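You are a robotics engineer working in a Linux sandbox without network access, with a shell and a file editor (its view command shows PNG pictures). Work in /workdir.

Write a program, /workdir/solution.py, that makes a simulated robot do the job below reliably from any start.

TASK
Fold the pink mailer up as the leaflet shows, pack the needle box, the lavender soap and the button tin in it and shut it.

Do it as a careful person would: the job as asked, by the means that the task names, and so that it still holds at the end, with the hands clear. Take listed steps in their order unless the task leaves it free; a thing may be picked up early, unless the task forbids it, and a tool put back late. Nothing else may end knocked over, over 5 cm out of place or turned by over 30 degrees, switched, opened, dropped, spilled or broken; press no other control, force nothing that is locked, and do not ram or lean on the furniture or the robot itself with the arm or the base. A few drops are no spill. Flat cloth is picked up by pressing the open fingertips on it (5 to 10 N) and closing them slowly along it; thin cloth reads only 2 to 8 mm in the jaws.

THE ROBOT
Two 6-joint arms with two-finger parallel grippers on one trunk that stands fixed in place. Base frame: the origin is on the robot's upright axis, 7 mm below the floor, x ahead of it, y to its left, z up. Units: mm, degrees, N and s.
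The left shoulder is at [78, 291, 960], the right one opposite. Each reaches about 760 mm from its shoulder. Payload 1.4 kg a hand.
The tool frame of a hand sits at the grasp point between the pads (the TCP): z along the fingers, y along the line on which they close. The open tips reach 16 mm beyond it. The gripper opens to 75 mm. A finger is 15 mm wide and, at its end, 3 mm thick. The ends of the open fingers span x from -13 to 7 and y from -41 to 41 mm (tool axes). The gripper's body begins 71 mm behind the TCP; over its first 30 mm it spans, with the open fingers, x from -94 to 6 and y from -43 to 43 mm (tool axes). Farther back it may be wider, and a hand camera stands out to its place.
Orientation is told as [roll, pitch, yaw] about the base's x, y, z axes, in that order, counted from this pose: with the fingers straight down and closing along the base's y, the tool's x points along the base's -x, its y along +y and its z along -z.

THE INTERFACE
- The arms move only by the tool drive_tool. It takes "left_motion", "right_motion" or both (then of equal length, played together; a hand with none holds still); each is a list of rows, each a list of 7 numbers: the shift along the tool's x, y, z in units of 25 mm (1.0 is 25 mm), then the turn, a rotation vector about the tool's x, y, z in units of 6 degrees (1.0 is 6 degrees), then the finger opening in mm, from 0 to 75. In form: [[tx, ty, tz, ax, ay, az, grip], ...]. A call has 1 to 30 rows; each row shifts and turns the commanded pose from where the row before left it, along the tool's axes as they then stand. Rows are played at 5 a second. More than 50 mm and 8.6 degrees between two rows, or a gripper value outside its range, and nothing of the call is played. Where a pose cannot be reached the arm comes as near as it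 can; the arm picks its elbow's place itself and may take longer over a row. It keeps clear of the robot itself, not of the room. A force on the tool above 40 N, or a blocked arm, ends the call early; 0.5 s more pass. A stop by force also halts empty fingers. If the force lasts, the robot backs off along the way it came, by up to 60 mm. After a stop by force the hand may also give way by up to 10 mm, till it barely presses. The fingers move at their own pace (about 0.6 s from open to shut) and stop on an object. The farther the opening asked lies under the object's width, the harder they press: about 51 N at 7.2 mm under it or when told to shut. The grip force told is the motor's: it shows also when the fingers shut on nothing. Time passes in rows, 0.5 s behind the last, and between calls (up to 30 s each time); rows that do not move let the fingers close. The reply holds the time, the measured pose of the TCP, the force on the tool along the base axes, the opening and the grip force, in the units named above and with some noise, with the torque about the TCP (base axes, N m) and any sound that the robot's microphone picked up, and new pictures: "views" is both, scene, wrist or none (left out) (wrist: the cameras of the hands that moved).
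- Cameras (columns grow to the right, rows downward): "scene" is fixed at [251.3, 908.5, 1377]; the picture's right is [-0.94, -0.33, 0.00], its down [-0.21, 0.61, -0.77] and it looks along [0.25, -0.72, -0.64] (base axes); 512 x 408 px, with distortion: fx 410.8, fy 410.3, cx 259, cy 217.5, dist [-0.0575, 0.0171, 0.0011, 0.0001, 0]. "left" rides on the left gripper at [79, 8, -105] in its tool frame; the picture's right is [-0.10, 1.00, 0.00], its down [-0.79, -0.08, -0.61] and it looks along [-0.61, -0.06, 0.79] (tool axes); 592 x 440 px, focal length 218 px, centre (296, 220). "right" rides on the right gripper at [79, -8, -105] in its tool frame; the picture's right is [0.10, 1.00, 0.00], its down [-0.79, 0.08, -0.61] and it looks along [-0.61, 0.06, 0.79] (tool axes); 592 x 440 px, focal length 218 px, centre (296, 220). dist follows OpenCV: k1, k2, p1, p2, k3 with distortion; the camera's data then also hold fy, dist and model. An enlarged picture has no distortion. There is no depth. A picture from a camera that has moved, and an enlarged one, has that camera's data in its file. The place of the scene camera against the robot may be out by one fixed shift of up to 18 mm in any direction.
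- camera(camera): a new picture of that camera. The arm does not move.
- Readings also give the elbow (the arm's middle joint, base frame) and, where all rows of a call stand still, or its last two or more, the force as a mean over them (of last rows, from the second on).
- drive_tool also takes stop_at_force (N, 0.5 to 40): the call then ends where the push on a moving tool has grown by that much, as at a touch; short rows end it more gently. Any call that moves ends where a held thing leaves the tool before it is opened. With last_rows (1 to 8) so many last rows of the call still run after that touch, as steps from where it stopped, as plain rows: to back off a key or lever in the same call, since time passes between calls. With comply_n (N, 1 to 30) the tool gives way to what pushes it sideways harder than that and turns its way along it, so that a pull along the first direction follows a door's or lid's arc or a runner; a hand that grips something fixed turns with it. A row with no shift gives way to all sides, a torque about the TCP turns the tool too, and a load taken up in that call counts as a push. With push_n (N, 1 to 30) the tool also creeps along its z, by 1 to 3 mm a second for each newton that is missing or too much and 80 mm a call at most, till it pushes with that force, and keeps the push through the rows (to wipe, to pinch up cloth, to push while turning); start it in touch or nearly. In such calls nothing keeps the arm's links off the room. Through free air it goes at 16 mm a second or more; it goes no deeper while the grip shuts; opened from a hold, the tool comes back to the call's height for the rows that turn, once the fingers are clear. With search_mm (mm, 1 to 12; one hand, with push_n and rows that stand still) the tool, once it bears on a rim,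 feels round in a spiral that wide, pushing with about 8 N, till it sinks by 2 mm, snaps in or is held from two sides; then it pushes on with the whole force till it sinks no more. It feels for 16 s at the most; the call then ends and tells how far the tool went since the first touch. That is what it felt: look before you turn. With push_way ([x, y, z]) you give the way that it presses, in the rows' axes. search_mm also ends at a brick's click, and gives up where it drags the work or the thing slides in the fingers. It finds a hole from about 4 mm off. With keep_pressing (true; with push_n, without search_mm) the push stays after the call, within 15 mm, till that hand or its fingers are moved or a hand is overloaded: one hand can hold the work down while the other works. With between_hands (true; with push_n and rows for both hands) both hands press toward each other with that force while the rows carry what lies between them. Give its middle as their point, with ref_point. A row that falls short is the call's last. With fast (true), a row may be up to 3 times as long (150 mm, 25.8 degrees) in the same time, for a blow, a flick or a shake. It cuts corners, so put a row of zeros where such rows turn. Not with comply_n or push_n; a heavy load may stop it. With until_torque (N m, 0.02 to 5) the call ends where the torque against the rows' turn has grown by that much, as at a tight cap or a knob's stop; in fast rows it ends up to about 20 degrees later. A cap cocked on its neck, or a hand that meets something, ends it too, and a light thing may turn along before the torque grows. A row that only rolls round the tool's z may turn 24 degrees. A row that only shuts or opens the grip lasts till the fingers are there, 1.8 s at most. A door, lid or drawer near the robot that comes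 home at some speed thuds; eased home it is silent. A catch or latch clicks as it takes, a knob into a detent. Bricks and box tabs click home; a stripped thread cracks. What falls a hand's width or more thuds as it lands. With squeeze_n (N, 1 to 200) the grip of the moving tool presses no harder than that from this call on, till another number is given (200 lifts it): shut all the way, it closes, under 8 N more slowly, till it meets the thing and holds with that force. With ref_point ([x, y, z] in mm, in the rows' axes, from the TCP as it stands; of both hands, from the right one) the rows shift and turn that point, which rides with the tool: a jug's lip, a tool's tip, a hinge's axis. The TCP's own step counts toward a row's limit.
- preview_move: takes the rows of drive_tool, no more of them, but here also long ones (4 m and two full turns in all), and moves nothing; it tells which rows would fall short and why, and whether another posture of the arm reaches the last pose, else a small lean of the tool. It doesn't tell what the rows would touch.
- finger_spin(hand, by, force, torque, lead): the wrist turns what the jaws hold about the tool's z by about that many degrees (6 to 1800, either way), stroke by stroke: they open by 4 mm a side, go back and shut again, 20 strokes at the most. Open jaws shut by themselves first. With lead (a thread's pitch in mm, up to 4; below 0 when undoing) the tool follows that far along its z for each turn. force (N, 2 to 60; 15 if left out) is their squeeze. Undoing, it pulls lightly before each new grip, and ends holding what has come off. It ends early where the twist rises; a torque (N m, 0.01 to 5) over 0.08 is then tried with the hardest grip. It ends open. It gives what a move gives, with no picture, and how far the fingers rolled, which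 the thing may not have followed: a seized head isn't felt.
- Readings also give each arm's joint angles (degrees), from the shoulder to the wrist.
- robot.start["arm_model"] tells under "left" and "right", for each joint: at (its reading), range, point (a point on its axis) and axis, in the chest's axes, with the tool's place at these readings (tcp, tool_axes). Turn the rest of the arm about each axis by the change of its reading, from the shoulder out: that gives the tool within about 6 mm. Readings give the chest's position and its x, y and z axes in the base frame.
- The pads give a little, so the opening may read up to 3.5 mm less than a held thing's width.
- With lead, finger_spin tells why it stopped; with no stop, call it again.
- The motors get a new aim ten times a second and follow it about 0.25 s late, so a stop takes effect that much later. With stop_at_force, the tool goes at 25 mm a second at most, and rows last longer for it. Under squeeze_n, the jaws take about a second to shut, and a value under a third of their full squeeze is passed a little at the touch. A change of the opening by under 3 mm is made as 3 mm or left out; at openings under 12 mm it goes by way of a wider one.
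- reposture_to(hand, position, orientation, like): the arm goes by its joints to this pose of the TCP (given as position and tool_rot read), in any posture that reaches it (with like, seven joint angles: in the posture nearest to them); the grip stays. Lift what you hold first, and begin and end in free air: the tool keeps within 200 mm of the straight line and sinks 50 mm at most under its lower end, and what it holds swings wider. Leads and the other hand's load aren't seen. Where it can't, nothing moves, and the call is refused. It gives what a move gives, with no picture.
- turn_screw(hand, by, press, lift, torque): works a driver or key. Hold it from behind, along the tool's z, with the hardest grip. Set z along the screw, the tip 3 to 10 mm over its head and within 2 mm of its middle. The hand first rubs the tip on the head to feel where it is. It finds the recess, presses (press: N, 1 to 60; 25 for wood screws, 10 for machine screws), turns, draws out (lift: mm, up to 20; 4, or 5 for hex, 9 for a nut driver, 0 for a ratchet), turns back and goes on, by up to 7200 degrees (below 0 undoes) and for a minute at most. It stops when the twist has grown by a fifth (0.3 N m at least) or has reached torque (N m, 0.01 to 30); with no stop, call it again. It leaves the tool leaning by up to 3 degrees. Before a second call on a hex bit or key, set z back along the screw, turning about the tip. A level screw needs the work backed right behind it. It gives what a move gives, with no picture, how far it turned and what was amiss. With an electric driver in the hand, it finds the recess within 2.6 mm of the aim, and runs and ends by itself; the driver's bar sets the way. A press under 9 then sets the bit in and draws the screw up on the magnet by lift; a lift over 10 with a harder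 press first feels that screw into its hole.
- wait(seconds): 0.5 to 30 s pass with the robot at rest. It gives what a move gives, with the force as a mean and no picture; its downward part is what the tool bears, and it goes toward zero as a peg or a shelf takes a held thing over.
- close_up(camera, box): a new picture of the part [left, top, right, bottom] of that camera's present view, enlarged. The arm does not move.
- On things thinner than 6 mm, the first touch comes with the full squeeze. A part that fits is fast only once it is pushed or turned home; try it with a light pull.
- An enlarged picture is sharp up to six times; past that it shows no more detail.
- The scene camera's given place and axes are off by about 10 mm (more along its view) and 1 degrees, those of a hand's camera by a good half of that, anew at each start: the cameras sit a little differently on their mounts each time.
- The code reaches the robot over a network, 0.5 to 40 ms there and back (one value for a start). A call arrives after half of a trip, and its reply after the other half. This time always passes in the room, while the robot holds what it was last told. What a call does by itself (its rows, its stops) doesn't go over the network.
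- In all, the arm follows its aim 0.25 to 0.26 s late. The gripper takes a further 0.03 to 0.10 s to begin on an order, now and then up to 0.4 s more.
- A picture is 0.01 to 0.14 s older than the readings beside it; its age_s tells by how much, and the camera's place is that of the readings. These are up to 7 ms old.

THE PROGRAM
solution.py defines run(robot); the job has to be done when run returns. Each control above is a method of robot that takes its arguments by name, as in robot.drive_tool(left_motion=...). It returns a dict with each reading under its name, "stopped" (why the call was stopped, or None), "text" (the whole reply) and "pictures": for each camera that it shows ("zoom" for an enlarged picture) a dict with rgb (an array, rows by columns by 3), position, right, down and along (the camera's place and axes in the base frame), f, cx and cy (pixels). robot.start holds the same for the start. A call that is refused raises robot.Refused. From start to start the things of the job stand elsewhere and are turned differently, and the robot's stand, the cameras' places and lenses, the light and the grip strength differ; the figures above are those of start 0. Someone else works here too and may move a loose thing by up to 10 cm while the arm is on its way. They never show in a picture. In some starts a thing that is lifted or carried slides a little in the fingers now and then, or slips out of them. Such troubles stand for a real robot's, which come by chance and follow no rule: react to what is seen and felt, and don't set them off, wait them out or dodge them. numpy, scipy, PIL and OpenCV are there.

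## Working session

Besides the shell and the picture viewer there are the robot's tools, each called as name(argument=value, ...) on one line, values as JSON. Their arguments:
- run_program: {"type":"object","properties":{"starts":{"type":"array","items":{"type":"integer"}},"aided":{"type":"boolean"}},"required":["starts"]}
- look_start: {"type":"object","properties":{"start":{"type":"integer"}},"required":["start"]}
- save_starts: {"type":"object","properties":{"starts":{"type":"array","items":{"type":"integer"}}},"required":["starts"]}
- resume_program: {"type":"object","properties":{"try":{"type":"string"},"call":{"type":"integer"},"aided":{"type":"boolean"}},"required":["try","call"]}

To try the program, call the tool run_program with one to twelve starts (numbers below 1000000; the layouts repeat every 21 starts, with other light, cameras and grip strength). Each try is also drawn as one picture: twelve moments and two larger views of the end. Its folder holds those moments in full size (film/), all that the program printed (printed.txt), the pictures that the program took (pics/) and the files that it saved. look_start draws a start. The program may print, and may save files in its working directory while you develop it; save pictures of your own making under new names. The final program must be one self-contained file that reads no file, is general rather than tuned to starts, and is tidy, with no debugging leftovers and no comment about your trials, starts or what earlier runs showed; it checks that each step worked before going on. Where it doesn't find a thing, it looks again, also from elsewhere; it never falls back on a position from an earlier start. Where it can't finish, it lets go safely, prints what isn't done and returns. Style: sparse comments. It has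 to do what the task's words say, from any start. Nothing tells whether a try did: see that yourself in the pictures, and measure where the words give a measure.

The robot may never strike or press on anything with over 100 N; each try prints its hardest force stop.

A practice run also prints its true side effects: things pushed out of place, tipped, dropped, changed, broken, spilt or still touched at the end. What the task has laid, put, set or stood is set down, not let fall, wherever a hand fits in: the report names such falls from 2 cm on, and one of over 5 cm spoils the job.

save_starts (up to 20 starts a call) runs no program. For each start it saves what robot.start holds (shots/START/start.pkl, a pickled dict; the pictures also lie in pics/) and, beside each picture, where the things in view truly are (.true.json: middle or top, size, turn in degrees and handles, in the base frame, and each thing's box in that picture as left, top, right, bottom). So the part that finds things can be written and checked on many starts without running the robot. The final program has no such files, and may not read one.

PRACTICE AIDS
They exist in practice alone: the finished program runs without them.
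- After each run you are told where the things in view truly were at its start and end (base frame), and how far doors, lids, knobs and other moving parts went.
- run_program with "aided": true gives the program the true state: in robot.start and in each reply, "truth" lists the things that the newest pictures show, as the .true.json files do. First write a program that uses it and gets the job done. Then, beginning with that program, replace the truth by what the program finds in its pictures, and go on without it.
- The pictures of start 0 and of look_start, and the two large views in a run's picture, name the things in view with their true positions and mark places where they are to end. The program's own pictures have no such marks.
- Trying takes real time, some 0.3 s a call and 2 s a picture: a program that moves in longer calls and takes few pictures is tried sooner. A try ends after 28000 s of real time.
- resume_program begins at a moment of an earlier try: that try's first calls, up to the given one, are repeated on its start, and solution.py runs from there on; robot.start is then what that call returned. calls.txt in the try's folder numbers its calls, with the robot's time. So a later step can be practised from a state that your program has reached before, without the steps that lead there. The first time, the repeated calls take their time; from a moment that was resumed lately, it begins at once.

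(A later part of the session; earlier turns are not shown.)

```bash
cd /workdir && cat exp/dbg.py exp/e42.py mk.sh lg.sh exp/walk.py exp/looks.py exp/tr.py exp/trv.py exp/ed.py
```

```text
import pickle, os, time
np.set_printoptions(precision=1,suppress=True,linewidth=200)
TRUE={'front wall':'front','back wall':'back','lid':'lid','tuck flap':'tuck'}
for _n,_s in(('left',-1),('right',1)):
    for _a,_b in(('front ear','front ear'),('back ear','back ear'),('lid wing','wing'),('outer wall','outer'),('wall top','top'),('inner wall','inner')): TRUE[_n+' '+_a]=(_b,_s)
def short(n): return n if isinstance(n,str) else ''.join(w[0] for w in n[0].split())+'-+'[n[1]>0]
def fmt(m): return f'{m.state[:3]} y{m.yaw:.1f} '+' '.join(f'{short(n)}={m[n]:.0f}' for n in CREASES if abs(m[n])>=1)
class Spy:
    def __init__(s,robot):
        s.robot=robot;s.start=robot.start;s.Refused=robot.Refused;s.n=0;s.T={};s.moved=0;s.note(robot.start)
    def note(s,r):
        for t in r.get('truth') or []: t['n']=s.n;s.T[TRUE.get(t['name'].replace('pink mailer ',''),t['name'])]=t
        for l in r['text'].split('\n'):
            if 'sound' in l or 'heard' in l: print('   ##',s.n,l)
        if r.get('stopped'): print('   ## STOP',s.n,r['stopped'])
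    def __getattr__(s,k):
        def f(**kw):
            r=getattr(s.robot,k)(**kw);s.n+=1
            if k=='drive_tool': s.moved=s.n
            s.note(r);return r
        return f
    def true(s):
        m=s.T.get('pink mailer')
        if not m: return ''
        p=f"{[int(c) for c in m['centre']]} y{m['yaw']:.0f} "+(f"t{m['tilt']} " if m['tilt'] else '')
        new=p!=s.__dict__.get('oldp');s.oldp=p
        return (p if new else '')+s.changes()
    def changes(s):
        old=s.__dict__.setdefault('old',{});out=[]
        for n in CREASES:
            if n in s.T and s.T[n]['n']>=s.moved and abs(s.T[n]['now']-old.get(n,0))>=1.5: old[n]=s.T[n]['now'];out.append(f"{short(n)}={old[n]:.0f}")
        return ' '.join(out)
    def mailer(s):
        m=s.T['pink mailer'];return Mailer([*m['centre'],m['yaw'],0]+[s.T[n]['now'] if n in s.T else 0 for n in CREASES])
def overlay(view,m,name=None,reach=6):
    im=np.ascontiguousarray(view.rgb[...,::-1]).copy()
    tu,sh=m.placements();P=sh[EDGE_PANEL]+np.einsum('nij,nj->ni',tu[EDGE_PANEL],EDGE_POINT)
    vis=(m.cast(view.eye,P-view.eye).min(0)>.985)&((P-view.eye)@view.axes[:,2]>10)
    for p in view.project(P[vis]):
        if abs(p).max()<3000: cv2.circle(im,(int(round(p[0])),int(round(p[1]))),1,(255,0,0),-1)
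    for p in match_edges(view,m,reach)[2]: im[int(round(p[1]))%im.shape[0],int(round(p[0]))%im.shape[1]]=(0,255,0)
    if name: cv2.imwrite(name,im)
    return im
def save_state(rig,name,say=1,**more):
    n=rig.robot.n+getattr(rig,'n0',0)
    pickle.dump(dict(arms=[dict(a.__dict__) for a in rig.arms],scene=rig.scene_mount,n=n,more=more),open(name+'.state','wb'));say and print('== state',name,'call',n)
def load_state(rig,path):
    d=pickle.load(open(path,'rb'));rig.scene_mount=d['scene'];rig.n0=d['n']
    for a,s in zip(rig.arms,d['arms']): a.__dict__.update(s)
    return d['more']
def save_views(views,name):
    pickle.dump([{**{k:x for k,x in v.__dict__.items() if k not in('rig','tones','robot')},'arm':v.arm and v.arm.side,'postures':{a.side:q for a,q in v.postures.items()}} for v in views],open(name,'wb'))
def load_views(rig,name):
    out=[]
    for d in pickle.load(open(name,'rb')):
        v=View(dict(rgb=d['rgb'],f=1,cx=0,cy=0,right=X,down=Y,along=Z,position=Z),rig);v.__dict__.update(d)
        v.arm=d['arm'] and getattr(rig,d['arm']);v.postures={getattr(rig,s):q for s,q in d['postures'].items()};v.place();out.append(v)
    return out
def show(rig,arm,m,tag=''):
    I=lambda v:','.join(f'{x:.0f}' for x in v)
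    print(rig.robot.n+getattr(rig,'n0',0),tag,arm.side[0],I(m.local(arm.tip)),'e',I((arm.tip-arm.aim[0])@m.axes),'F',I(arm.felt@m.axes),f'w{arm.width:.1f}' if arm.width>.3 else '',rig.robot.true())
DRY=False
def resume(robot,path):
    if 'scene' not in robot.start['pictures']: robot.start['pictures']['scene']=pickle.load(open(f"/workdir/shots/{int(path.split('start')[1].split('/')[0])%21}/start.pkl",'rb'))['pictures']['scene']
    rig=Rig(Spy(robot));more=load_state(rig,'/workdir/runs/'+path+'.state');return thaw(rig,more)
def thaw(rig,more):
    t=Table.__new__(Table);t.__dict__.update(more['table']);t.low,t.tall=t.low.astype(float),t.tall.astype(float);th=things_to_pack()
    for x in th: x.__dict__.update(more['things'][x.name])
    t.things=th;H=Job(rig,Mailer(more['m']),t);H.things=th;H.truth=more['truth'];return H
def keep(H,name,say=0):
    t=dict(vars(H.table));t.pop('views',0);t.update(low=t['low'].astype(np.float16),tall=t['tall'].astype(np.float16),things=[x.name for x in t['things']])
    save_state(H.rig,name,say,m=H.mailer.state,truth=H.truth,table=t,things={x.name:dict(middle=x.middle,yaw=x.yaw,packed=x.packed) for x in H.things})
def callno(H): return H.rig.robot.n+getattr(H.rig,'n0',0)
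def to_own(H,p): o,b,tw=H.truth;return o+b+turn(Z*tw)@(vec(*p)-o)
def true_mailer(H):
    S=H.rig.robot;m=Mailer(H.mailer.state);t=S.T.get('pink mailer')
    if t and t['n']>=S.moved: m.state[:2]=to_own(H,t['centre'])[:2];m.state[3]=m.yaw+wrap(t['yaw']+H.truth[2]-m.yaw)
    for n in CREASES:
        if n in S.T and S.T[n]['n']>=S.moved: m[n]=S.T[n]['now']
    return m
def _see(H,views,expected):
    if DRY: return
    n=callno(H);m=true_mailer(H);print('==',n,H.rig.robot.true());save_views(views,f'look{n:04d}.views')
    pickle.dump(dict(expected=expected,guess=H.mailer.state,true=m.state),open(f'look{n:04d}.pkl','wb'));H.mailer=m;keep(H,f'{n}')
Hands.see=_see
def _note(H,arm,tag):
    if getattr(H,'quiet',1): return
    if not DRY: H.rig.view(arm if tag[0]=='.' else None)
    show(H.rig,arm,H.mailer,tag)
Hands.note=_note
def _note_survey(H):
    S=H.rig.robot;t=S.T['pink mailer'];o=vec(*t['centre']);H.truth=o,H.mailer.centre-o,wrap(H.mailer.yaw-t['yaw']);H.things=list(H.table.things)
    print('   bias',H.truth[1],round(H.truth[2],1),fmt(H.mailer),'things',*[f"{x.middle-to_own(H,S.T[x.name]['centre'])} {(x.yaw-H.truth[2]-S.T[x.name]['yaw']+90)%180-90:.0f}" for x in H.things if x.name in S.T])
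    n=callno(H);keep(H,f'{n}',1);save_views(H.table.views,f'survey{n:04d}.views')
Hands.note_survey=_note_survey
def fresh(robot):
    H=set_up(Rig(Spy(robot)));H.note_survey();keep(H,'cal');return H
def plan_of(H,path):
    m=H.mailer
    for p in path: print('     ',m.local(p['at']),'z',p['axes'][:,2]@m.axes,'x',p['axes'][:,0]@m.axes,p['q'].round(),round(p.get('grip',-1)))
import sys,traceback
def logged(f):
    """Print to log.txt; only the last lines go to the reply."""
    def run(robot):
        with open('log.txt','w',1) as o,contextlib.redirect_stdout(o):
            try: f(robot);print('DONE')
            except Trouble as e: print('GAVE UP',e)
            except Exception: traceback.print_exc(file=o)
        print(''.join(open('log.txt').readlines()[-2:]))
    return run
def _snap(H,arm,tag,thing=None):
    if DRY: return
    v=H.rig.view(arm);n=callno(H);S=H.rig.robot;save_views([v],f'{tag}{n:04d}.views');T={k:t for k,t in S.T.items() if t['n']>=S.moved}
    pickle.dump(dict(guess=H.mailer.state,true=true_mailer(H).state,T=T),open(f'{tag}{n:04d}.pkl','wb'))
    if thing and thing.name in T and 'pink mailer' in T: t=T[thing.name];m=S.mailer();print('put',m.local(vec(*t['centre'])),round((t['yaw']-m.yaw)%180-90),t['tilt'],end=' ')
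Hands.snap=_snap
def verbose():
    b=Hands.begin
    def begin(H,plan):
        if plan.path: plan_of(H,(plan.hold or [])+plan.path)
        r=b(H,plan);H.holder and H.note(H.holder,'.hold');return r
    Hands.begin=begin
def loud(name):
    f=getattr(Job,name)
    def g(H,*a):
        Hands.quiet=0
        try: f(H,*a)
        finally: Hands.quiet=1
    g.__name__=name;setattr(Job,name,g)
@logged
def run(robot):
    for n in 'roll_side','tuck_in': loud(n)
    H=fresh(robot);H.work()
#!/bin/bash
# mk.sh STATE 'python statements' : builds a resume experiment with notes on
cd /workdir; cat > exp/cur.py <<EOT
@logged
def run(robot):
    H=resume(robot,'$1');Hands.quiet=${3:-0}
    $2
EOT
./build.sh exp/cur.py
#!/bin/bash
# compact log
for d in runs/$1_start${2:-*}; do echo "--- $d"; grep -v "^   seen\|== state" $d/log.txt | tr '\n' '|' | sed 's/|>>/\n>>/g; s/  */ /g; s/\. / /g; s/\.\]/]/g; s/\[ /[/g; s/best pose/B/g; s/shift/S/g; s/ left/ l/g; s/ right/ r/g; s/; the commanded pose is now the measured one//g; s/, 7[345][0-9]\]/]/g; s/| /|/g'; echo; done
exec(open('/workdir/exp/lays.py').read())
import io
def one(n):
    o=io.StringIO();t0=time.time();notes=[]
    with contextlib.redirect_stdout(o):
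        H=layout(n);H.table.tall=4*ndimage.distance_transform_edt(~ndimage.binary_opening(H.table.tall<=0,iterations=10));shifts=0
        H.arrange(lid_prying,crosswise(H.mailer),EASY-6)
        for _ in range(40):
            task=next(H.to_do(),None)
            if not task: break
            name=task[0].__name__+''.join(str(getattr(x,'name',x))[0] for x in task[1:]);k=len(o.getvalue());print('>>',name)
            try:
                task[0](*task[1:]);c=int(re.findall(r'plan (-?\d+)',o.getvalue()[k:])[-1])
                if c>=EASY+8*(name=='tuck_in'): notes.append(f'{name}={c}')
            except Trouble as e:
                notes.append(f'{name}:{e}'.replace('the hands do not reach','NO').upper());old=H.table,H.mailer.pose
                if task[0].__name__=='pack': task[1].packed=True;continue
                G=job_at((400,20,-85));G.mailer.state[5:]=H.mailer.state[5:];adopt(G.rig)
                try: getattr(G,task[0].__name__)(*task[1:])
                except Trouble: break
                H.mailer.state[5:]=G.mailer.state[5:]
    open(f'/tmp/walk{n}.txt','w').write(o.getvalue())
    print(n,f"{H.rig.robot.robot.t:.0f}s cpu {time.time()-t0:.0f} shifts {o.getvalue().count('shift')}",*notes,flush=True)
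with multiprocessing.get_context('fork').Pool(2) as P: P.map(one,[int(a) for a in sys.argv[1:]] or range(20),1)
exec(open('/workdir/exp/off.py').read())
_start=pickle.load(open('/workdir/shots/0/start.pkl','rb'))
def looks(*runs):
    return [f[len('/workdir/runs/'):-4] for r in runs for f in sorted(glob.glob(f'/workdir/runs/{r}*/look*.pkl'))]
def load_look(name):
    d,n=name.split('/look');r=_R();r.start=_start;rig=Rig(r);H=thaw(rig,load_state(rig,f'/workdir/runs/{d}/{int(n)}.state'))
    L=pickle.load(open(f'/workdir/runs/{name}.pkl','rb'));V=load_views(rig,f'/workdir/runs/{name}.views')
    prev=[k for k in(int(os.path.basename(f)[:-6]) for f in glob.glob(f'/workdir/runs/{d}/[0-9]*.state')) if k<int(n)]
    L['last']=pickle.load(open(f'/workdir/runs/{d}/{max(prev)}.state','rb'))['more']['m'] if prev else L['guess']
    return H,V,L
def crop(v,m,im,pad=12):
    tu,sh=m.placements();P=v.project(sh[EDGE_PANEL]+np.einsum('nij,nj->ni',tu[EDGE_PANEL],EDGE_POINT))
    (a,b),(c,d)=np.clip([P.min(0)-pad,P.max(0)+pad],0,v.size).astype(int);return im[b:d,a:c]
def fit_to(im,w,h):
    s=min(w/im.shape[1],h/im.shape[0]);return cv2.resize(im,None,fx=s,fy=s,interpolation=cv2.INTER_CUBIC)
exec(open('/workdir/exp/looks.py').read())
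def prior_of(L):
    m=Mailer(L['guess']);last=Mailer(L['last'])
    return m.folded({c:last[c] for c in L['expected']})
def diffs(m,t,lim=4):
    d=m.pose-t.pose;o=[f'xy{d[:2].round()}']*int(np.hypot(*d[:2])>5)+[f'yaw{d[2]:.1f}']*int(abs(d[2])>2)
    return o+[f'{short(c)}={m[c]:.0f}({t[c]:.0f})' for c in CREASES if abs(m[c]-t[c])>lim]
def one(n):
    H,V,L=load_look(n);t0=time.time();m,q=follow(V,prior_of(L),L['expected']);return n,m.state,L['true'],q,time.time()-t0
if __name__=='__main__':
    with multiprocessing.get_context('fork').Pool(2) as P: R=P.map(one,looks(*sys.argv[2:]),2)
    pickle.dump(R,open('/tmp/R.pkl','wb'))
    for n,m,t,q,dt in R:
        d=diffs(Mailer(m),Mailer(t),float(sys.argv[1]))
        if d or q<.6: print(n.replace('start','').replace('look',''),f'q{q:.2f}',*d)
    D=np.array([r[1]-r[2] for r in R]);print('med',np.median(abs(D),0),'\n95',np.percentile(abs(D),95,axis=0),'q',np.percentile([r[3] for r in R],[0,5,50])*100,'s',np.mean([r[4] for r in R]))
__name__='x';exec(open('/workdir/exp/tr.py').read())
def draw(v,m,w=500,h=380):
    tu,sh=m.placements();P=sh[EDGE_PANEL]+np.einsum('nij,nj->ni',tu[EDGE_PANEL],EDGE_POINT);vis=m.cast(v.eye,P-v.eye)>.985;P=v.project(P)
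    (a,b),(c,d)=np.clip([P.min(0)-25,P.max(0)+25],0,v.size).astype(int);im=v.rgb[...,::-1].copy();im[v.robot>0]//=2;im=im[b:d,a:c];s=min(w/im.shape[1],h/im.shape[0]);im=fit_to(im,w,h)
    for Q,col in(P[vis],(255,0,0)),(match_edges(v,m,3)[2],(0,255,0)):
        for p in np.clip((Q-(a,b)+.5)*s,-9,2000).astype(int): cv2.circle(im,tuple(p.tolist()),1,col,-1)
    return im
ims=[]
for n in sys.argv[1:]:
    n=n.replace('_','_start').replace('/','/look');H,V,L=load_look(n);m,q=follow(V,prior_of(L),L['expected']);t=Mailer(L['true'])
    for x in fitted(V,t,[1]*16),m: x=fitted(V,x,[.1]*16);print(n,round(cover(V,x)),[round(sum(r)) for r in rims(V,x)],diffs(x,t))
    ims+=[draw(v,m) for v in V]
grid(ims,3)
def sub(path,a,b):
    s=open(path).read();assert s.count(a)==1,(path,a,s.count(a));open(path,'w').write(s.replace(a,b))
def between(path,a,b,new):
    s=open(path).read();i=s.index(a);j=s.index(b,i) if b else len(s);open(path,'w').write(s[:i]+new+s[j:])
```

```bash
cd /workdir && cat exp/off.py exp/sim.py exp/lays.py; ls runs | tail -20; df -h /workdir | tail -1
```

```text
exec(open('/tmp/l.py').read())
import glob,json
class _R: pass
def offline(run,state='cal',start='*'):
    d=sorted(glob.glob(f'/workdir/runs/{run:03d}_start{start}'))[0]
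    r=_R();r.start=pickle.load(open('/workdir/shots/0/start.pkl','rb'));rig=Rig(r)
    return rig,load_state(rig,f'{d}/{state}.state'),d
def truth_of(n):
    T={}
    for f in glob.glob(f'/workdir/shots/{n}/pics/*.true.json'):
        t=json.load(open(f));T.update({x['name']:x for x in (t if isinstance(t,list) else t['things'])})
    return T
def grid(ims,cols,name='/workdir/v/a.png',scale=1):
    h=max(i.shape[0] for i in ims);w=max(i.shape[1] for i in ims);o=np.zeros((h*((len(ims)+cols-1)//cols),w*cols,3),np.uint8)
    for k,i in enumerate(ims): o[k//cols*h:k//cols*h+i.shape[0],k%cols*w:k%cols*w+i.shape[1]]=i if i.ndim==3 else i[...,None]
    cv2.imwrite(name,cv2.resize(o,None,fx=scale,fy=scale,interpolation=cv2.INTER_AREA))
def pic_views(d,rig,cam):
    out=[]
    for f in sorted(glob.glob(f'{d}/pics/*_{cam}.png')):
        p=json.load(open(f[:-4]+'.json'));p['rgb']=cv2.imread(f)[...,::-1].copy();out.append(View(p,rig,getattr(rig,cam,None)));out[-1].name=os.path.basename(f)
    return out
# kinematic walk through the job from a saved state (no physics)
exec(open('/workdir/exp/tv.py').read().split("if __name__")[0])
DRY=True
class Fake:
    class Refused(Exception): pass
    def __init__(s):
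        s.start=pickle.load(open('/workdir/shots/19/start.pkl','rb'));s.r=dict(s.start);s.t=0;s.P={}
    def drive_tool(s,**k):
        for h in s.P:
            for row in k.get(h+'_motion',[]):
                p,R=s.P[h];s.P[h]=[p+R@np.array(row[:3])*25,R@turn(np.array(row[3:6])*6)];s.r[h+'_width']=row[6]
            s.r[h+'_position']=s.P[h][0];s.r[h+'_tool_rot']=Rotation.from_matrix(s.P[h][1]@DOWN).as_euler('xyz',degrees=True)
        s.t+=.5+.2*len(k.get('left_motion') or k.get('right_motion'));s.r['t']=s.t
        return dict(s.r)
Rig.view=lambda *a,**k:None
locate=lambda *a:True
def adopt(rig):
    for a in rig.arms: rig.robot.robot.P[a.side]=[a.command[0]-a.command[1]@TIP,a.command[1]]
def fake_job(path):
    H=resume(Fake(),path);adopt(H.rig);return H
STEPS=[('start_lid',),('start_front',),('fold_front',),('raise_back',),('fold_back',),*[('fold_ear',w,s) for s in(1,-1) for w in('front','back')],('start_side',1),('start_side',-1),
  *[(n,s) for s in(1,-1) for n in('raise_side','roll_side')],('pack',0),('pack',1),('pack',2),('fold_tuck',),*[(n,s) for s in(1,-1) for n in('start_wing','fold_wing')],('raise_lid',),('tuck_in',),('press_lid',)]
def why(H,strokes,holds=()):
    for i,pts in enumerate(strokes):
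        for arm in H.rig.arms: print('  ',i,arm.side,[round(min(H.planner.stroke(arm,pts[:k+1])[0],99)) for k in range(len(pts))],[round(min(H.planner.stroke(arm,[p])[0],99)) for p in pts])
    for arm in H.rig.arms: print('   holds',arm.side,[round(min(H.planner.stroke(arm,[p])[0],99)) for p in holds])
_prep=Hands.prepare
def _prepare(H,recipe,*a):
    H.recipe=recipe;return _prep(H,recipe,*a)
Hands.prepare=_prepare
def options(H,pts,arm,every=1):
    for p in pts:
        ax=p['options'][::every];at=p['at'](ax) if callable(p['at']) else np.tile(p['at'],(len(ax),1));q,sl=arm.joints_for(at,ax);g=p.get('grip',0)
        lack=H.planner.crowding(arm,q,g,[p['shape']],[],p.get('touch',()));w=p['wish'](ax)
        print(''.join(' ' if c>25 else 'x' if s<3.5 else '#' if l>9 else str(int(max(l,0))) for s,l,c in zip(sl,lack,w)))
exec(open('/workdir/exp/feas.py').read())
def layout(n):
    f=Fake();f.start=pickle.load(open(f'/workdir/shots/{n}/start.pkl','rb'));rig=Rig(Spy(f));T=truth_of(n);P=f.start['pictures']
    V=[View(P['scene'],rig)]+[View(P[a.side],rig,a) for a in rig.arms];t=T['pink mailer'];m=Mailer([*t['centre'],(t['yaw']-90)%360-270,0]+[0]*16);th=things_to_pack();tb=Table(V,m,th)
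    k=next(x for x in th if x.name in T);i=th.index(k);by=T[k.name]['yaw']-(4,-5,0)[i];c=vec(*T[k.name]['centre'])-heading(by+90)*(0,95,-95)[i]
    for x,o,w in zip(th,(0,95,-95),(4,-5,0)): x.middle=c+heading(by+90)*o;x.yaw=by+w
    g=table_grid(c[2],4);tb.low=box_distance(g,c,vec(65,145,9),turn(Z*by));tb.tall=4*ndimage.distance_transform_edt(~((tb.tall<=0)&(g[...,0]>650)&(g[...,0]+g[...,1]*.6>620)&(g[...,1]<560)&(tb.low>80)))
    for a in rig.arms: a.aim=a.command=chain(a.side,PARKED[a.side])[:2];a.q=PARKED[a.side]
    adopt(rig);return Job(rig,m,tb)
082_start2
083_start10
083_start16
083_start2
084_start16
085_start10
085_start16
085_start18
085_start8
086_start8
087_start8
088_start0
088_start16
088_start2
088_start4
088_start5
088_start8
089_start2
090_start0
091_start0
/dev/vda        252G  4.3G   77G   6% /
```

```bash
cd /workdir && ./lg.sh 088 5 | cut -c1-900; ./lg.sh 088 0 | tail -12 | cut -c1-1200
```

```text
--- runs/088_start5
 calibrate 0.60 0.91|bias [-4.4 -1.6 -1.2] -0.2 [442.6 286.4 738.8] y-128.2 things [2.7 1.3 1.1] 1 [5.1 2.8 -0 ] -1 [0.7 1.8 1.1] -35|B [395 170 -145] 16 1|S [392 189 -150] 18 l|== 43 [384, 210] y-145 |plan 16 r calibrate 0.74 0.87|bias [-8.8 2.5 0.7] 1.5 [375.2 212.5 740.7] y-143.5 things [-5.8 -2.4 0.7] 0 [-5.5 -2 -0.4] -1 [-5.7 -1.8 0.6] -37
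>> start_lid plan 16 r == 106 lid=12
>> start_front plan 1 r == 124 [386, 213] y-144 front=18 lid=15
>> fold_front plan 10 l == 145 [388, 211] y-144 front=84 fe-=-15 fe+=-15
>> raise_back plan 2 r == 162 [387, 214] y-148 back=29 lid=20
>> fold_back B [395 65 -115] 17 1|S [395 65 -115] 1 l|== 172 [404, 64] y-116 back=27|plan 21 r == 194 front=72 back=71 lid=-33 be-=-4 be+=-4
>> fold_ear front 1 plan 22 r == 213 [403, 65] y-117 front=84 fe+=54
>> fold_ear front 1 plan 11 r == 232 fe+=82
>> fold_ear back 1 plan 22 r == 250 lid=-36 be+=53
>> fold_ear back 1 B [365 5 -105] 11 3|S [365 5 -105] 1 l|== 261 [374, 1] y-106 |plan 9 r == 280 [375, 1] y-106 be+=80
>> fold_ear front -1 plan 11 l == 301 fe-=81
>> fold_ear back -1 plan 10 l == 323 fe-=75 be-=80
>> start_side 1 plan 9 r == 338 i+=31
>> raise_side 1 plan 2 r == 354 o+=37 t+=3 i+=40
>> roll_side 1 plan 21 r 361 .hook r 82,21,57 e 0,-4,2 F 2,-1,2 w40.5 [383, -3] y-110 front=91 back=67 fe-=86 fe+=90 be+=90 o+=90 t+=14 i+=108|364 .back l -98,-4,33 e -3,-22,-10 F 1,-1,8 w3.0 [383, -2] y-99 front=84 fe-=80 be-=82 o+=85 t+=9 i+=116|## 366 heard: click, click|367 .palm r 98,21,13 e 3,-5,0 F 3,-0,14 w11.2 [384, -4] y-100 t1 back=88 o+=90 t+=80 i+=100|370 .g13 r 99,23,12 e 4,-3,-1 F -0,0,21 w13.2 [385, -4] y-101 t1 t+=91 i+=90|== 378 [387, -5] y-101 front=88
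>> start_side -1 plan 9 l == 392 [387, -6] y-101 be-=80 i-=22
>> raise_side -1 plan 3 l == 410 t-=4 i-=28
>> roll_side -1 plan 18 l 414 .hook l -85,22,55 e -3,-3,-0 F -2,-4,2 w41.2 fe-=89 be-=89 o-=86 t-=25 i-=111|416 .palm l -92,20,17 e 3,-6,5 F -5,-2,18 w17.8 o-=90 t-=69 i-=107|## 418 heard: click, click|419 .g13 l -94,18,12 e 1,-7,-0 F 0,-2,27 w12.8 t-=92 i-=89|== 427 
>> pack needle box plan 1 r off [-2.5 3.4 -1 ] 0 put [-53.9 4.8 9 ] 0 0 == 460 
>> pack lavender soap plan 4 r off [2.1 4.3 -0.9] -1 put [52.4 3.1 10 ] 0 0 == 489 
>> pack button tin plan 21 r TROUBLE the button tin has been moved|== 507 
>> pack button tin B [395 20 -90] 8 1|S [395 20 -90] 1 l|== 521 [400, 11] y-92 |plan 8 r off [7.6 2.4 -0.1] 15 put [0 -1 10] 65 0 == 546 
>> fold_tuck B [425 35 -105] 14 1|S [425 35 -105] 1 l|TROUBLE row 1 (row 1: the arm would meet the other arm; short by 5.0 mm and 1.0 degrees)|== 563 [432, 30] y-106 
>> fold_tuck plan 14 r == 582 [433, 30] y-105 tuck=58 t-=93 i-=86
>> start_wing 1 plan 11 r == 601 [434, 31] y-105 front=90 back=90 lid=-33 w+=50
>> fold_wing 1 plan 16 r == 617 [439, 35] y-103 w+=97
>> start_wing -1 B [410 5 -75] 13 1|S [410 5 -75] 1 l|== 628 [418, 0] y-77 |plan 13 l == 648 [417, 2] y-76 w-=50
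>> fold_wing -1 B [410 80 -75] 27 7|S [410 80 -75] 1 l|== 659 [417, 76] y-76 |plan 27 l == 676 [415, 79] y-75 lid=-39 w-=97 t+=89
>> raise_lid plan 30 l plan 10 r == 696 lid=2
>> tuck_in plan 31 l 701 g1.00 l 1,41,213 e 1,0,3 F -6,-5,-2 w62.5 |703 g1.08 l -0,20,186 e -0,0,1 F 5,5,3 w68.5 lid=11 tuck=79|705 g0.96 l -1,17,165 e -1,0,-2 F 5,3,3 w71.8 lid=15 tuck=99|707 g1.07 l -1,14,150 e -1,-2,1 F 4,2,5 w71.8 lid=20 tuck=109|709 g1.32 l -2,-0,135 e -2,-7,2 F 5,-1,6 w50.0 lid=34 tuck=114|711 g1.53 l -2,-11,117 e -2,-9,-2 F 4,1,4 w51.5 lid=48|713 g1.82 l -2,-18,106 e -2,-10,-1 F 4,-1,5 w50.0 lid=58|715 g2.00 l -2,-20,93 e -2,-8,-3 F 4,-3,4 w50.2 back=88 lid=68|717 g1.96 l -3,-19,82 e -3,-3,-5 F 1,-4,3 w52.5 [417, 79] y-76 lid=74|719 g1.74 l -3,-26,87 e -3,4,-6 F -3,-1,3 w67.8 back=90 lid=69 tuck=104|722 g1.01 l -2,-33,82 e -2,6,0 F -4,-2,3 w75.0 lid=76 tuck=101|724 g0.98 l -1,-37,69 e -1,4,-1 F 0,1,4 w75.0 lid=91 tuck=89|== 730 |DONE|
>> fold_ear front 1 plan 28 r == 211 front=83 fe+=53
>> fold_ear front 1 plan 18 r == 233 fe+=82
>> fold_ear back 1 plan 25 r == 254 [398, 220] y-104 fe+=79 be+=54
>> fold_ear back 1 plan 20 l == 273 [398, 221] y-104 be+=81
>> fold_ear front -1 plan 11 l == 296 fe-=81
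>> fold_ear back -1 plan 14 l == 320 [399, 221] y-105 lid=-37 fe-=78 be-=82
>> start_side 1 plan 11 r == 333 t+=2 i+=20
>> raise_side 1 plan 2 r == 349 front=80 fe+=82 o+=48 t+=4 i+=24
>> roll_side 1 plan 13 r 354 .hook r 79,26,57 e -3,1,2 F 6,0,1 w39.3 [403, 222] y-106 front=91 back=70 fe-=89 fe+=90 be+=91 o+=90 t+=22 i+=107|357 .back l -93,1,36 e 2,-17,-7 F -0,-0,11 w2.5 [395, 215] y-100 back=91 fe-=81 be-=86 be+=89 o+=86 t+=16 i+=118|## STOP 358 stopped in row 10 (right hand): the held thing l the tool|361 .palm r 101,19,17 e 6,-7,5 F -0,0,17 w10.1 [395, 215] y-101 o+=90 t+=65 i+=115|364 .g13 r 101,21,15 e 6,-5,3 F -1,-0,25 w13.7 [396, 216] y-101 t1 t+=70 i+=109|367 .g16 r 99,22,15 e 4,-4,3 F 1,-0,26 w16.5 [397, 217] y-101 t1 |370 .g13 r 101,22,15 e 6,-4,3 F -1,-0,26 w12.5 |== 380 [399, 221] y-104 front=84 back=73 be-=82 fe+=82 be+=81 o+=52 t+=38 i+=74
>> roll_side 1 plan 12 r 385 .hook r 74,30,70 e -8,5,15 F 6,-2,6 w42.8 [407, 224] y-104 front=92 back=76 fe-=90 fe+=90 be+=134 o+=90 t+=23 i+=85|## STOP 386 stopped in row 3 (right hand): the held thing l the tool|390 .back l -101,19,48 e -6,1,5 F -2,2,16 w2.7 [399, 223] y-100 back=79 fe-=81 be-=87 fe+=107 be+=145 t+=37 i+=68|393 .palm r 74,33,68 e -21,7,55 F 8,-5,24 w37.6 [400, 223] y-100 back=83 fe+=151 be+=155 o+=94 t+=33 i+=72|396 .g13 r 79,32,59 e -16,6,47 F 11,-8,31 w35.9 [399, 223] y-100 be+=149 t+=23 i+=84|399 .g16 r 79,32,59 e -16,6,47 F 11,-8,30 w35.3 [400, 223] y-100 be+=144 t+=19 i+=88|402 .g13 r 79,33,59 e -16,7,47 F 10,-7,32 w35.0 [400, 224] y-100 back=81 fe+=149 be+=139 t+=17 i+=91|== 411 [396, 225] y-101 front=80 back=73 be-=82 fe+=91 be+=89 o+=50 t+=34 i+=74
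>> roll_side 1 B None 6 29|plan 12 r 417 .hook r 75,32,70 e -7,7,15 F 6,-0,4 w43.3 [405, 228] y-101 front=92 back=75 fe-=90 be+=133 o+=90 t+=20 i+=88|## STOP 418 stopped in row 3 (right hand): the held thing l the tool|422 .back l -97,8,41 e -2,-10,-3 F -1,1,14 w2.5 [397, 223] y-97 back=88 fe-=81 be-=87 fe+=102 be+=172 o+=92 t+=38 i+=72|425 .palm r 79,34,65 e -16,8,53 F 5,-5,23 w38.4 back=86 fe+=114 i+=74|428 .g13 r 82,33,57 e -13,8,44 F 10,-8,31 w37.2 [398, 224] y-97 fe+=118 t+=34 i+=78|431 .g16 r 81,35,57 e -14,9,45 F 9,-6,31 w37.0 [400, 226] y-97 t+=31 i+=81|434 .g13 r 80,37,57 e -15,11,45 F 9,-6,31 w36.9 [402, 227] y-97 fe+=117 t+=29 i+=83|== 443 [394, 227] y-99 front=83 back=73 be-=82 fe+=87 be+=104 o+=54 t+=35 i+=74
>> roll_side 1 B None 6 29|plan 12 r 449 .hook r 75,32,70 e -7,7,15 F 5,-1,5 w43.9 [402, 230] y-98 front=92 fe-=90 fe+=90 be+=153 o+=88 t+=22 i+=87|## STOP 450 stopped in row 1 (right hand): the held thing l the tool|454 .back l -99,16,46 e -4,-2,3 F -1,1,16 w2.7 [394, 226] y-95 fe-=81 be-=86 be+=172 o+=90 t+=32 i+=79|457 .palm r 78,34,65 e -17,8,52 F 8,-5,24 w39.3 back=86 fe+=115 o+=93|460 .g13 r 81,33,56 e -14,7,44 F 11,-7,32 w38.6 [395, 226] y-95 fe+=116 t+=30 i+=81|463 .g16 r 81,33,56 e -14,7,44 F 9,-8,31 w38.6 [395, 227] y-95 |466 .g13 r 80,34,56 e -15,8,44 F 8,-7,30 w38.4 [396, 228] y-95 t+=28 i+=83|== 475 [393, 230] y-96 front=83 lid=-39 be-=82 fe+=87 be+=104 o+=54 t+=36 i+=74|GAVE UP roll_side keeps failing|
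```

```bash
cd /workdir && mkdir -p bak/092 && cp src/*.py bak/092/ && python3 - <<'EOF'
exec(open('exp/ed.py').read())
between('src/40_vision.py','def follow(',None,'''def follow(views, shapes, worked):
    """Fit some likely states of the mailer to pictures, taken after work on some creases.

    Returns the best fit and the share of its rims that is found.
    """
    fits = []
    for shape in shapes:
        spread = {crease: 7 if crease in worked else 3 if abs(shape[crease]) > 4 else 0.7 for crease in CREASES}
        spread.update({('top', side): 1 for side in (-1, 1)} | dict.fromkeys(shape.latched(), 0))
        shape = slid(views, shape)
        for doubted in [], worked, CREASES:
            found, missed = rims(views, shape)
            for crease in (crease for crease in doubted if spread[crease] and 'top' not in crease):
                if doubted is worked or missed[NAMES.index(crease)] > 2 + found[NAMES.index(crease)] / 2:
                    shape = swung(views, shape, crease, 30 if crease in worked else 80)
            shape = fitted(views, shape, list(spread.values()))
        shape = shape.folded(shape.latched())
        fits.append((agreement(views, shape) - 200 * bool(fits), shape, *map(sum, rims(views, shape))))
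    _, shape, found, missed = max(fits, key=lambda fit: fit[0])
    return shape, found / (found + missed + 10)
''')
sub('src/30_model.py','''        return bool(self['outer', side] > 80 and self['top', side] + self['inner', side] > 165)
''','''        """Whether a side has caught: else its outer wall would have sprung back."""
        return self['outer', side] > 78

    def latched(self):
        """The angles of the creases that the rolled sides hold fast."""
        return {crease: 89 if crease in ('front', 'back') else 90
                for side in (-1, 1) if self.rolled(side) for crease in ('front', 'back', *side_panels(side))}
''')
between('src/55_strokes.py','def watching(','def upright(','''def watching(shape, arm, target, slant):
    """A stroke's point from which a hand's camera looks down on a target, at some slant from that hand's side."""
    way = unit(slant * vec(0.55, -0.8 * np.sign(SHOULDER[arm.side][1]), 0) - Z)
    gaze = unit(GAZE + 0.12 * slant * X)
    return dict(at=lambda tools: target - tools @ (EYE + (290 + 70 * slant) * gaze), shape=shape, options=ATTITUDES, grip=38,
                room=30, wish=lambda tools: (angle_to(tools @ gaze, way) / 9) ** 2 + 2 * (1 + tools[..., 0, 0]))


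''')
between('src/60_work.py','    def watch(',None,'''    def watch(self, target, slant=0.9):
        """Let go, and take pictures of a place with all cameras."""
        self.let_go()
        for arm in sorted(self.rig.arms, key=lambda each: -each.tip[2]):
            others = self.planner.body(self.rig.other(arm))
            path = self.planner.stroke(arm, [watching(self.mailer, arm, target, slant)], others)[1]
            self.rig.move(arm, *self.travel(arm, path[0]['q'] if path else PARKED[arm.side]), dict(grip=75, rows=3))
        scene = View(self.rig.robot.start['pictures']['scene'], self.rig)
        corners = scene.project(target + 230 * np.vstack([np.eye(3), -np.eye(3)]))
        box = np.clip([corners.min(0), corners.max(0)], 0, scene.size).ravel()
        return [*map(self.rig.view, self.rig.arms), self.rig.view(box=box)]

    def look(self, *outcomes):
        """See where the mailer is and how its creases stand after a step with some likely outcomes."""
        shapes = [self.mailer.folded(outcome) for outcome in (*outcomes, {})]
        self.mailer, worked = shapes[0], list(outcomes[0]) if outcomes else []
        for slant, turns in (0.9, [0]), (0.5, [0, -35, 35]), (0.7, range(-150, 181, 30)):
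            spots = [self.mailer.on(name, *PANELS[name][3].mean(0))[0] for name in ('floor', 'floor', 'lid', *worked[:1])]
            views = self.watch(np.mean(spots, 0), slant)
            self.mailer, seen = follow(views, [shape.moved(*self.mailer.pose + yaw * Z) for yaw in turns for shape in shapes], worked)
            seen = self.see(views, shapes, worked, seen)  # DEBUG
            if seen > 0.33:
                return
        raise Trouble('the mailer is not to be seen')
''')
s=open('src/60_work.py').read().replace('self.look({})','self.look()');open('src/60_work.py','w').write(s)
s=open('src/70_job.py').read().replace('self.look({})','self.look()');open('src/70_job.py','w').write(s)
sub('src/70_job.py',"self.look({**side_folds(side, [90] * 5), 'front': 88, 'back': 88})","self.look(path[-1]['shape'].latched(), side_folds(side, (52, 36, 74, 82, 82)))")
sub('src/70_job.py',"self.watch(thing.middle + vec(*aside, 0))","self.watch(thing.middle + vec(*aside, 0), 0.5)")
EOF
grep -n "self.mailer = " src/*.py; cat exp/feas.py exp/tv.py
```

```text
src/60_work.py:221:        self.mailer = path[-1]['shape']
src/70_job.py:152:                self.mailer = path[4]['shape'].folded({'front': 85, 'back': self.mailer['back'] if descent else 85})
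exec(open('/workdir/exp/sim.py').read())
class Done(Exception): pass
def bare_table(z):
    t=Table.__new__(Table);t.height=z-1.4;t.things=[];t.low=t.tall=np.full((250,400),500.);t.offset=150;t.inward=X;return t
def job_at(pose,folds={},z=742):
    return Job(Rig(Spy(Fake())),Mailer([pose[0],pose[1],z,pose[2],0]+[0]*len(CREASES)).folded(folds),bare_table(z))
def recipe_of(H,step,*a):
    def p(r,*_): raise Done(r)
    H.prepare=p
    try: getattr(H,step)(*a)
    except Done as d: del H.prepare;return d.args[0]
_G={}
def _one(p):
    H=_G['H'];pl=H.plan(*_G['r'](H.mailer.moved(*p)));return '.' if not pl.path else ('0123456789' if pl.arm.side=='left' else 'abcdefghij')[int(pl.cost//10)]
def fmap(step,folds,*a,xs=(340,380,420),ys=(0,80,160,240,320),ws=range(-15,-151,-15),r=None):
    H=_G['H']=job_at((400,0,-90),folds);_G['r']=r or recipe_of(H,step,*a);print(step,a,'yaw',list(ws),'x',xs)
    with multiprocessing.get_context('fork').Pool(2) as P:
        for y in ys: print(f'{y:4}','|'.join(''.join(P.map(_one,[(x,y,w) for w in ws],1)) for x in xs),flush=True)
WALLS={'front':80,'back':74,'lid':-37}
TRAY={'front':89,'back':89,'lid':-38,**{(k,s):90 for s in(-1,1) for k in('front ear','back ear','outer','top','inner')}}
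def worst(H,arm,p):
    b=balls(arm.side,p['q'],p.get('grip',0));out=[]
    for n in NAMES:
        g=p['shape'].distance(b,[k for k in NAMES if k!=n]);l=BALL_ROOM+BALL_RADIUS-g
        if n in p.get('touch',()): l=np.where(BULKY,l-8,-9)
        if l.max()>1: i=l.argmax();out.append(f'{short(n)}:{l.max():.0f}@{HAND[i,:3] if i<len(HAND) else i}')
    l=BALL_ROOM+BALL_RADIUS-(b[:,2]-H.table.height+2)
    return out+[f'table:{l.max():.0f}']*int(l.max()>1)+[f'plate:{jostling(b,[]):.0f}']*int(jostling(b,[])>1)
def explain(H,pts,arm):
    c,path=H.planner.stroke(arm,pts,limit=200);print(arm.side,round(min(c,999)))
    g=0
    for p in path or []: g=p.setdefault('grip',g);m=p['shape'];print('  ',m.local(p['at']).round(),'z',p['axes'][:,2]@m.axes,'x',p['axes'][:,0]@m.axes,p['q'].round(),*worst(H,arm,p))
exec(open('/workdir/exp/off.py').read())
import sys
def table_pic(t,m,more=()):
    im=np.zeros((250,400,3),np.uint8);im[t.inland(table_grid(0,4))>0]=(120,170,200);im[t.low<=0]=(230,240,240);im[t.tall<=0]=(60,60,160);im=cv2.resize(im[::-1,::-1].copy(),None,fx=1,fy=1)
    P=lambda p:np.stack([399-(p[...,1]+750)/4,249-p[...,0]/4],-1).round().astype(np.int32)
    for k,mm in enumerate((m,*more)):
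        for (ax,sh),n in zip(zip(*mm.placements()),NAMES): cv2.polylines(im,[P(sh+PANELS[n][3]@ax[:,:2].T)],True,[(200,0,200),(255,0,0),(0,120,0),(0,0,0)][k%4],1)
    for th,c in zip(t.things,((0,150,0),(150,0,150),(200,50,0))):
        if th.middle is not None: cv2.fillConvexPoly(im,cv2.convexHull(P(th.middle+th.corners@th.axes.T)),c)
    return im
if __name__=='__main__':
    ims=[]
    for s in(0,2,4,14):
        rig,more,d=offline(81,start=s);V=load_views(rig,d+'/views.pkl');m=Mailer(more['m']);th=things_to_pack();t0=time.time();t=Table(V,m,th);T=truth_of(s)
        print(s,round(time.time()-t0,1),more['bias'],[(x.middle if x.middle is None or x.name not in T else (x.middle-T[x.name]['centre'],round((x.yaw-T[x.name]['yaw']+90)%180-90))) for x in th]);ims.append(table_pic(t,m))
    grid(ims,2,scale=1.3)
```

```bash
cd /workdir && python3 - <<'EOF'
exec(open('exp/ed.py').read())
between('src/60_work.py','    def look(',None,'''    def look(self, expected=()):
        """See where the mailer is and how its creases stand, some of which should have taken new angles."""
        shapes = [self.mailer.folded(expected), self.mailer] if expected else [self.mailer]
        self.mailer = shapes[0]
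        for slant, turns in (0.9, [0]), (0.5, [0, -35, 35]), (0.7, range(-150, 181, 30)):
            spots = [self.mailer.on(name, *PANELS[name][3].mean(0))[0] for name in ('floor', 'floor', 'lid', *expected)]
            views = self.watch(np.mean(spots[:4], 0), slant)
            guesses = [shape.moved(*self.mailer.pose + yaw * Z) for yaw in turns for shape in shapes]
            self.mailer, seen = follow(views, guesses, list(expected))
            seen = self.see(views, shapes, expected, seen)  # DEBUG
            if seen > 0.33:
                return
        raise Trouble('the mailer is not to be seen')
''')
between('src/70_job.py',"        second = self.mailer['outer', -side] > 75",'    def find(','''        second = self.mailer.rolled(-side)
        arm, path = self.prepare(recipe, vec(420, 40, -88), 24)
        sprung, self.mailer = self.mailer.folded(side_folds(side, (52, 36, 74))), path[4]['shape']
        try:
            self.rig.move(arm, *path[1:5], squeeze_n=10)
            self.note(arm, '.hook')  # DEBUG
            self.press_home(arm, path[5:], None if second else -side)
        finally:
            self.mailer = sprung
        self.look(path[-1]['shape'].latched())

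    def press_home(self, arm, path, open_side):
        """Take a side's inner wall down and squeeze it till its tabs click; an open side's ears set the walls upright."""
        clicks, descent = self.rig.clicks, [*path[:-1], dict(path[-1], push=-11 * Z)]
        for wall, grip in ('back', 13), ('front', 16), ('back', 13), ('front', 16):
            if open_side:
                self.mailer = self.mailer.folded({'front': 85, 'back': self.mailer['back'] if descent else 85})
                self.change_hold(clasps(self.mailer, wall, open_side))
                self.note(self.holder, '.' + wall)  # DEBUG
            while descent:
                self.rig.move(arm, descent.pop(0), squeeze_n=6)
                self.note(arm, '.down')  # DEBUG
                if abs(arm.tip[2] - arm.aim[0][2]) > 16:
                    raise Trouble('an inner wall does not go down')
            if open_side:
                self.rig.move(self.holder, dict(at=self.holder.tip + 3 * Z, push=0 * Z, rows=3))
            self.rig.move(arm, dict(push=-24 * Z, spot=PALM_EDGE, rows=4), dict(rows=4), squeeze_n=30)
            self.rig.move(arm, dict(grip=grip, rows=7))
            self.note(arm, f'.g{grip}')  # DEBUG
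            if self.rig.clicks >= clicks + 2:
                break
            self.rig.move(arm, dict(push=-11 * Z, grip=0, rows=5), squeeze_n=8)
        self.rig.move(arm, dict(grip=24, rows=8))
        self.rig.move(arm, dict(push=0 * Z, rows=3), dict(at=arm.aim[0] + 80 * Z, spot=0 * Z, step=15))

''')
between('exp/dbg.py','def _see(','Hands.see=','''def diffs(m,t,lim=4):
    d=m.pose-t.pose;o=[f'xy{d[:2].round()}']*int(np.hypot(*d[:2])>5)+[f'yaw{d[2]:.1f}']*int(abs(d[2])>2)
    t=t.folded({('inner',s):t['inner',s]+t['top',s]-m['top',s] for s in(-1,1)})
    return o+[f'{short(c)}={m[c]:.0f}({t[c]:.0f})' for c in CREASES if abs(m[c]-t[c])>lim and 'top' not in c]
def _see(H,views,shapes,expected,seen):
    n=callno(H);est=H.mailer;t=true_mailer(H);d=diffs(est,t,5);print('==',n,H.rig.robot.true(),*[f'q{seen:.2f}']*int(seen<.45),*(['~',*d] if d else []));save_views(views,f'look{n:04d}.views')
    pickle.dump(dict(expected=dict(expected),shapes=[s.state for s in shapes],true=t.state,est=est.state,q=seen),open(f'look{n:04d}.pkl','wb'))
    if np.linalg.norm((est.pose-t.pose)*[1,1,2])>18 or diffs(est.moved(*t.pose),t,16) or seen<=.33: print('WRONG');H.mailer=t;seen=1
    keep(H,f'{n}');return seen
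''')
sub('exp/dbg.py',".min(0)>.985",">.985")
sub('exp/sim.py',"locate=lambda *a:True","locate=lambda *a:True\nfollow=lambda v,s,w:(s[0],1)\nHands.see=lambda *a:1")
EOF
./build.sh; cat > /tmp/a.py <<'EOF'
exec(open('/workdir/exp/looks.py').read())
H,V,L=load_look('088_start5/look0460');ims=[]
for tag in 'over','held','above','low','after':
    for f in sorted(glob.glob(f'/workdir/runs/088_start5/{tag}0*.views'))[-3:]:
        v=load_views(H.rig,f)[0];ims.append(v.rgb[60:400,120:480,::-1])
grid([ims[j*3+i] for i in range(3) for j in range(5)],5,scale=.85)
EOF
python3 /tmp/a.py
```

```text
(no output)
```

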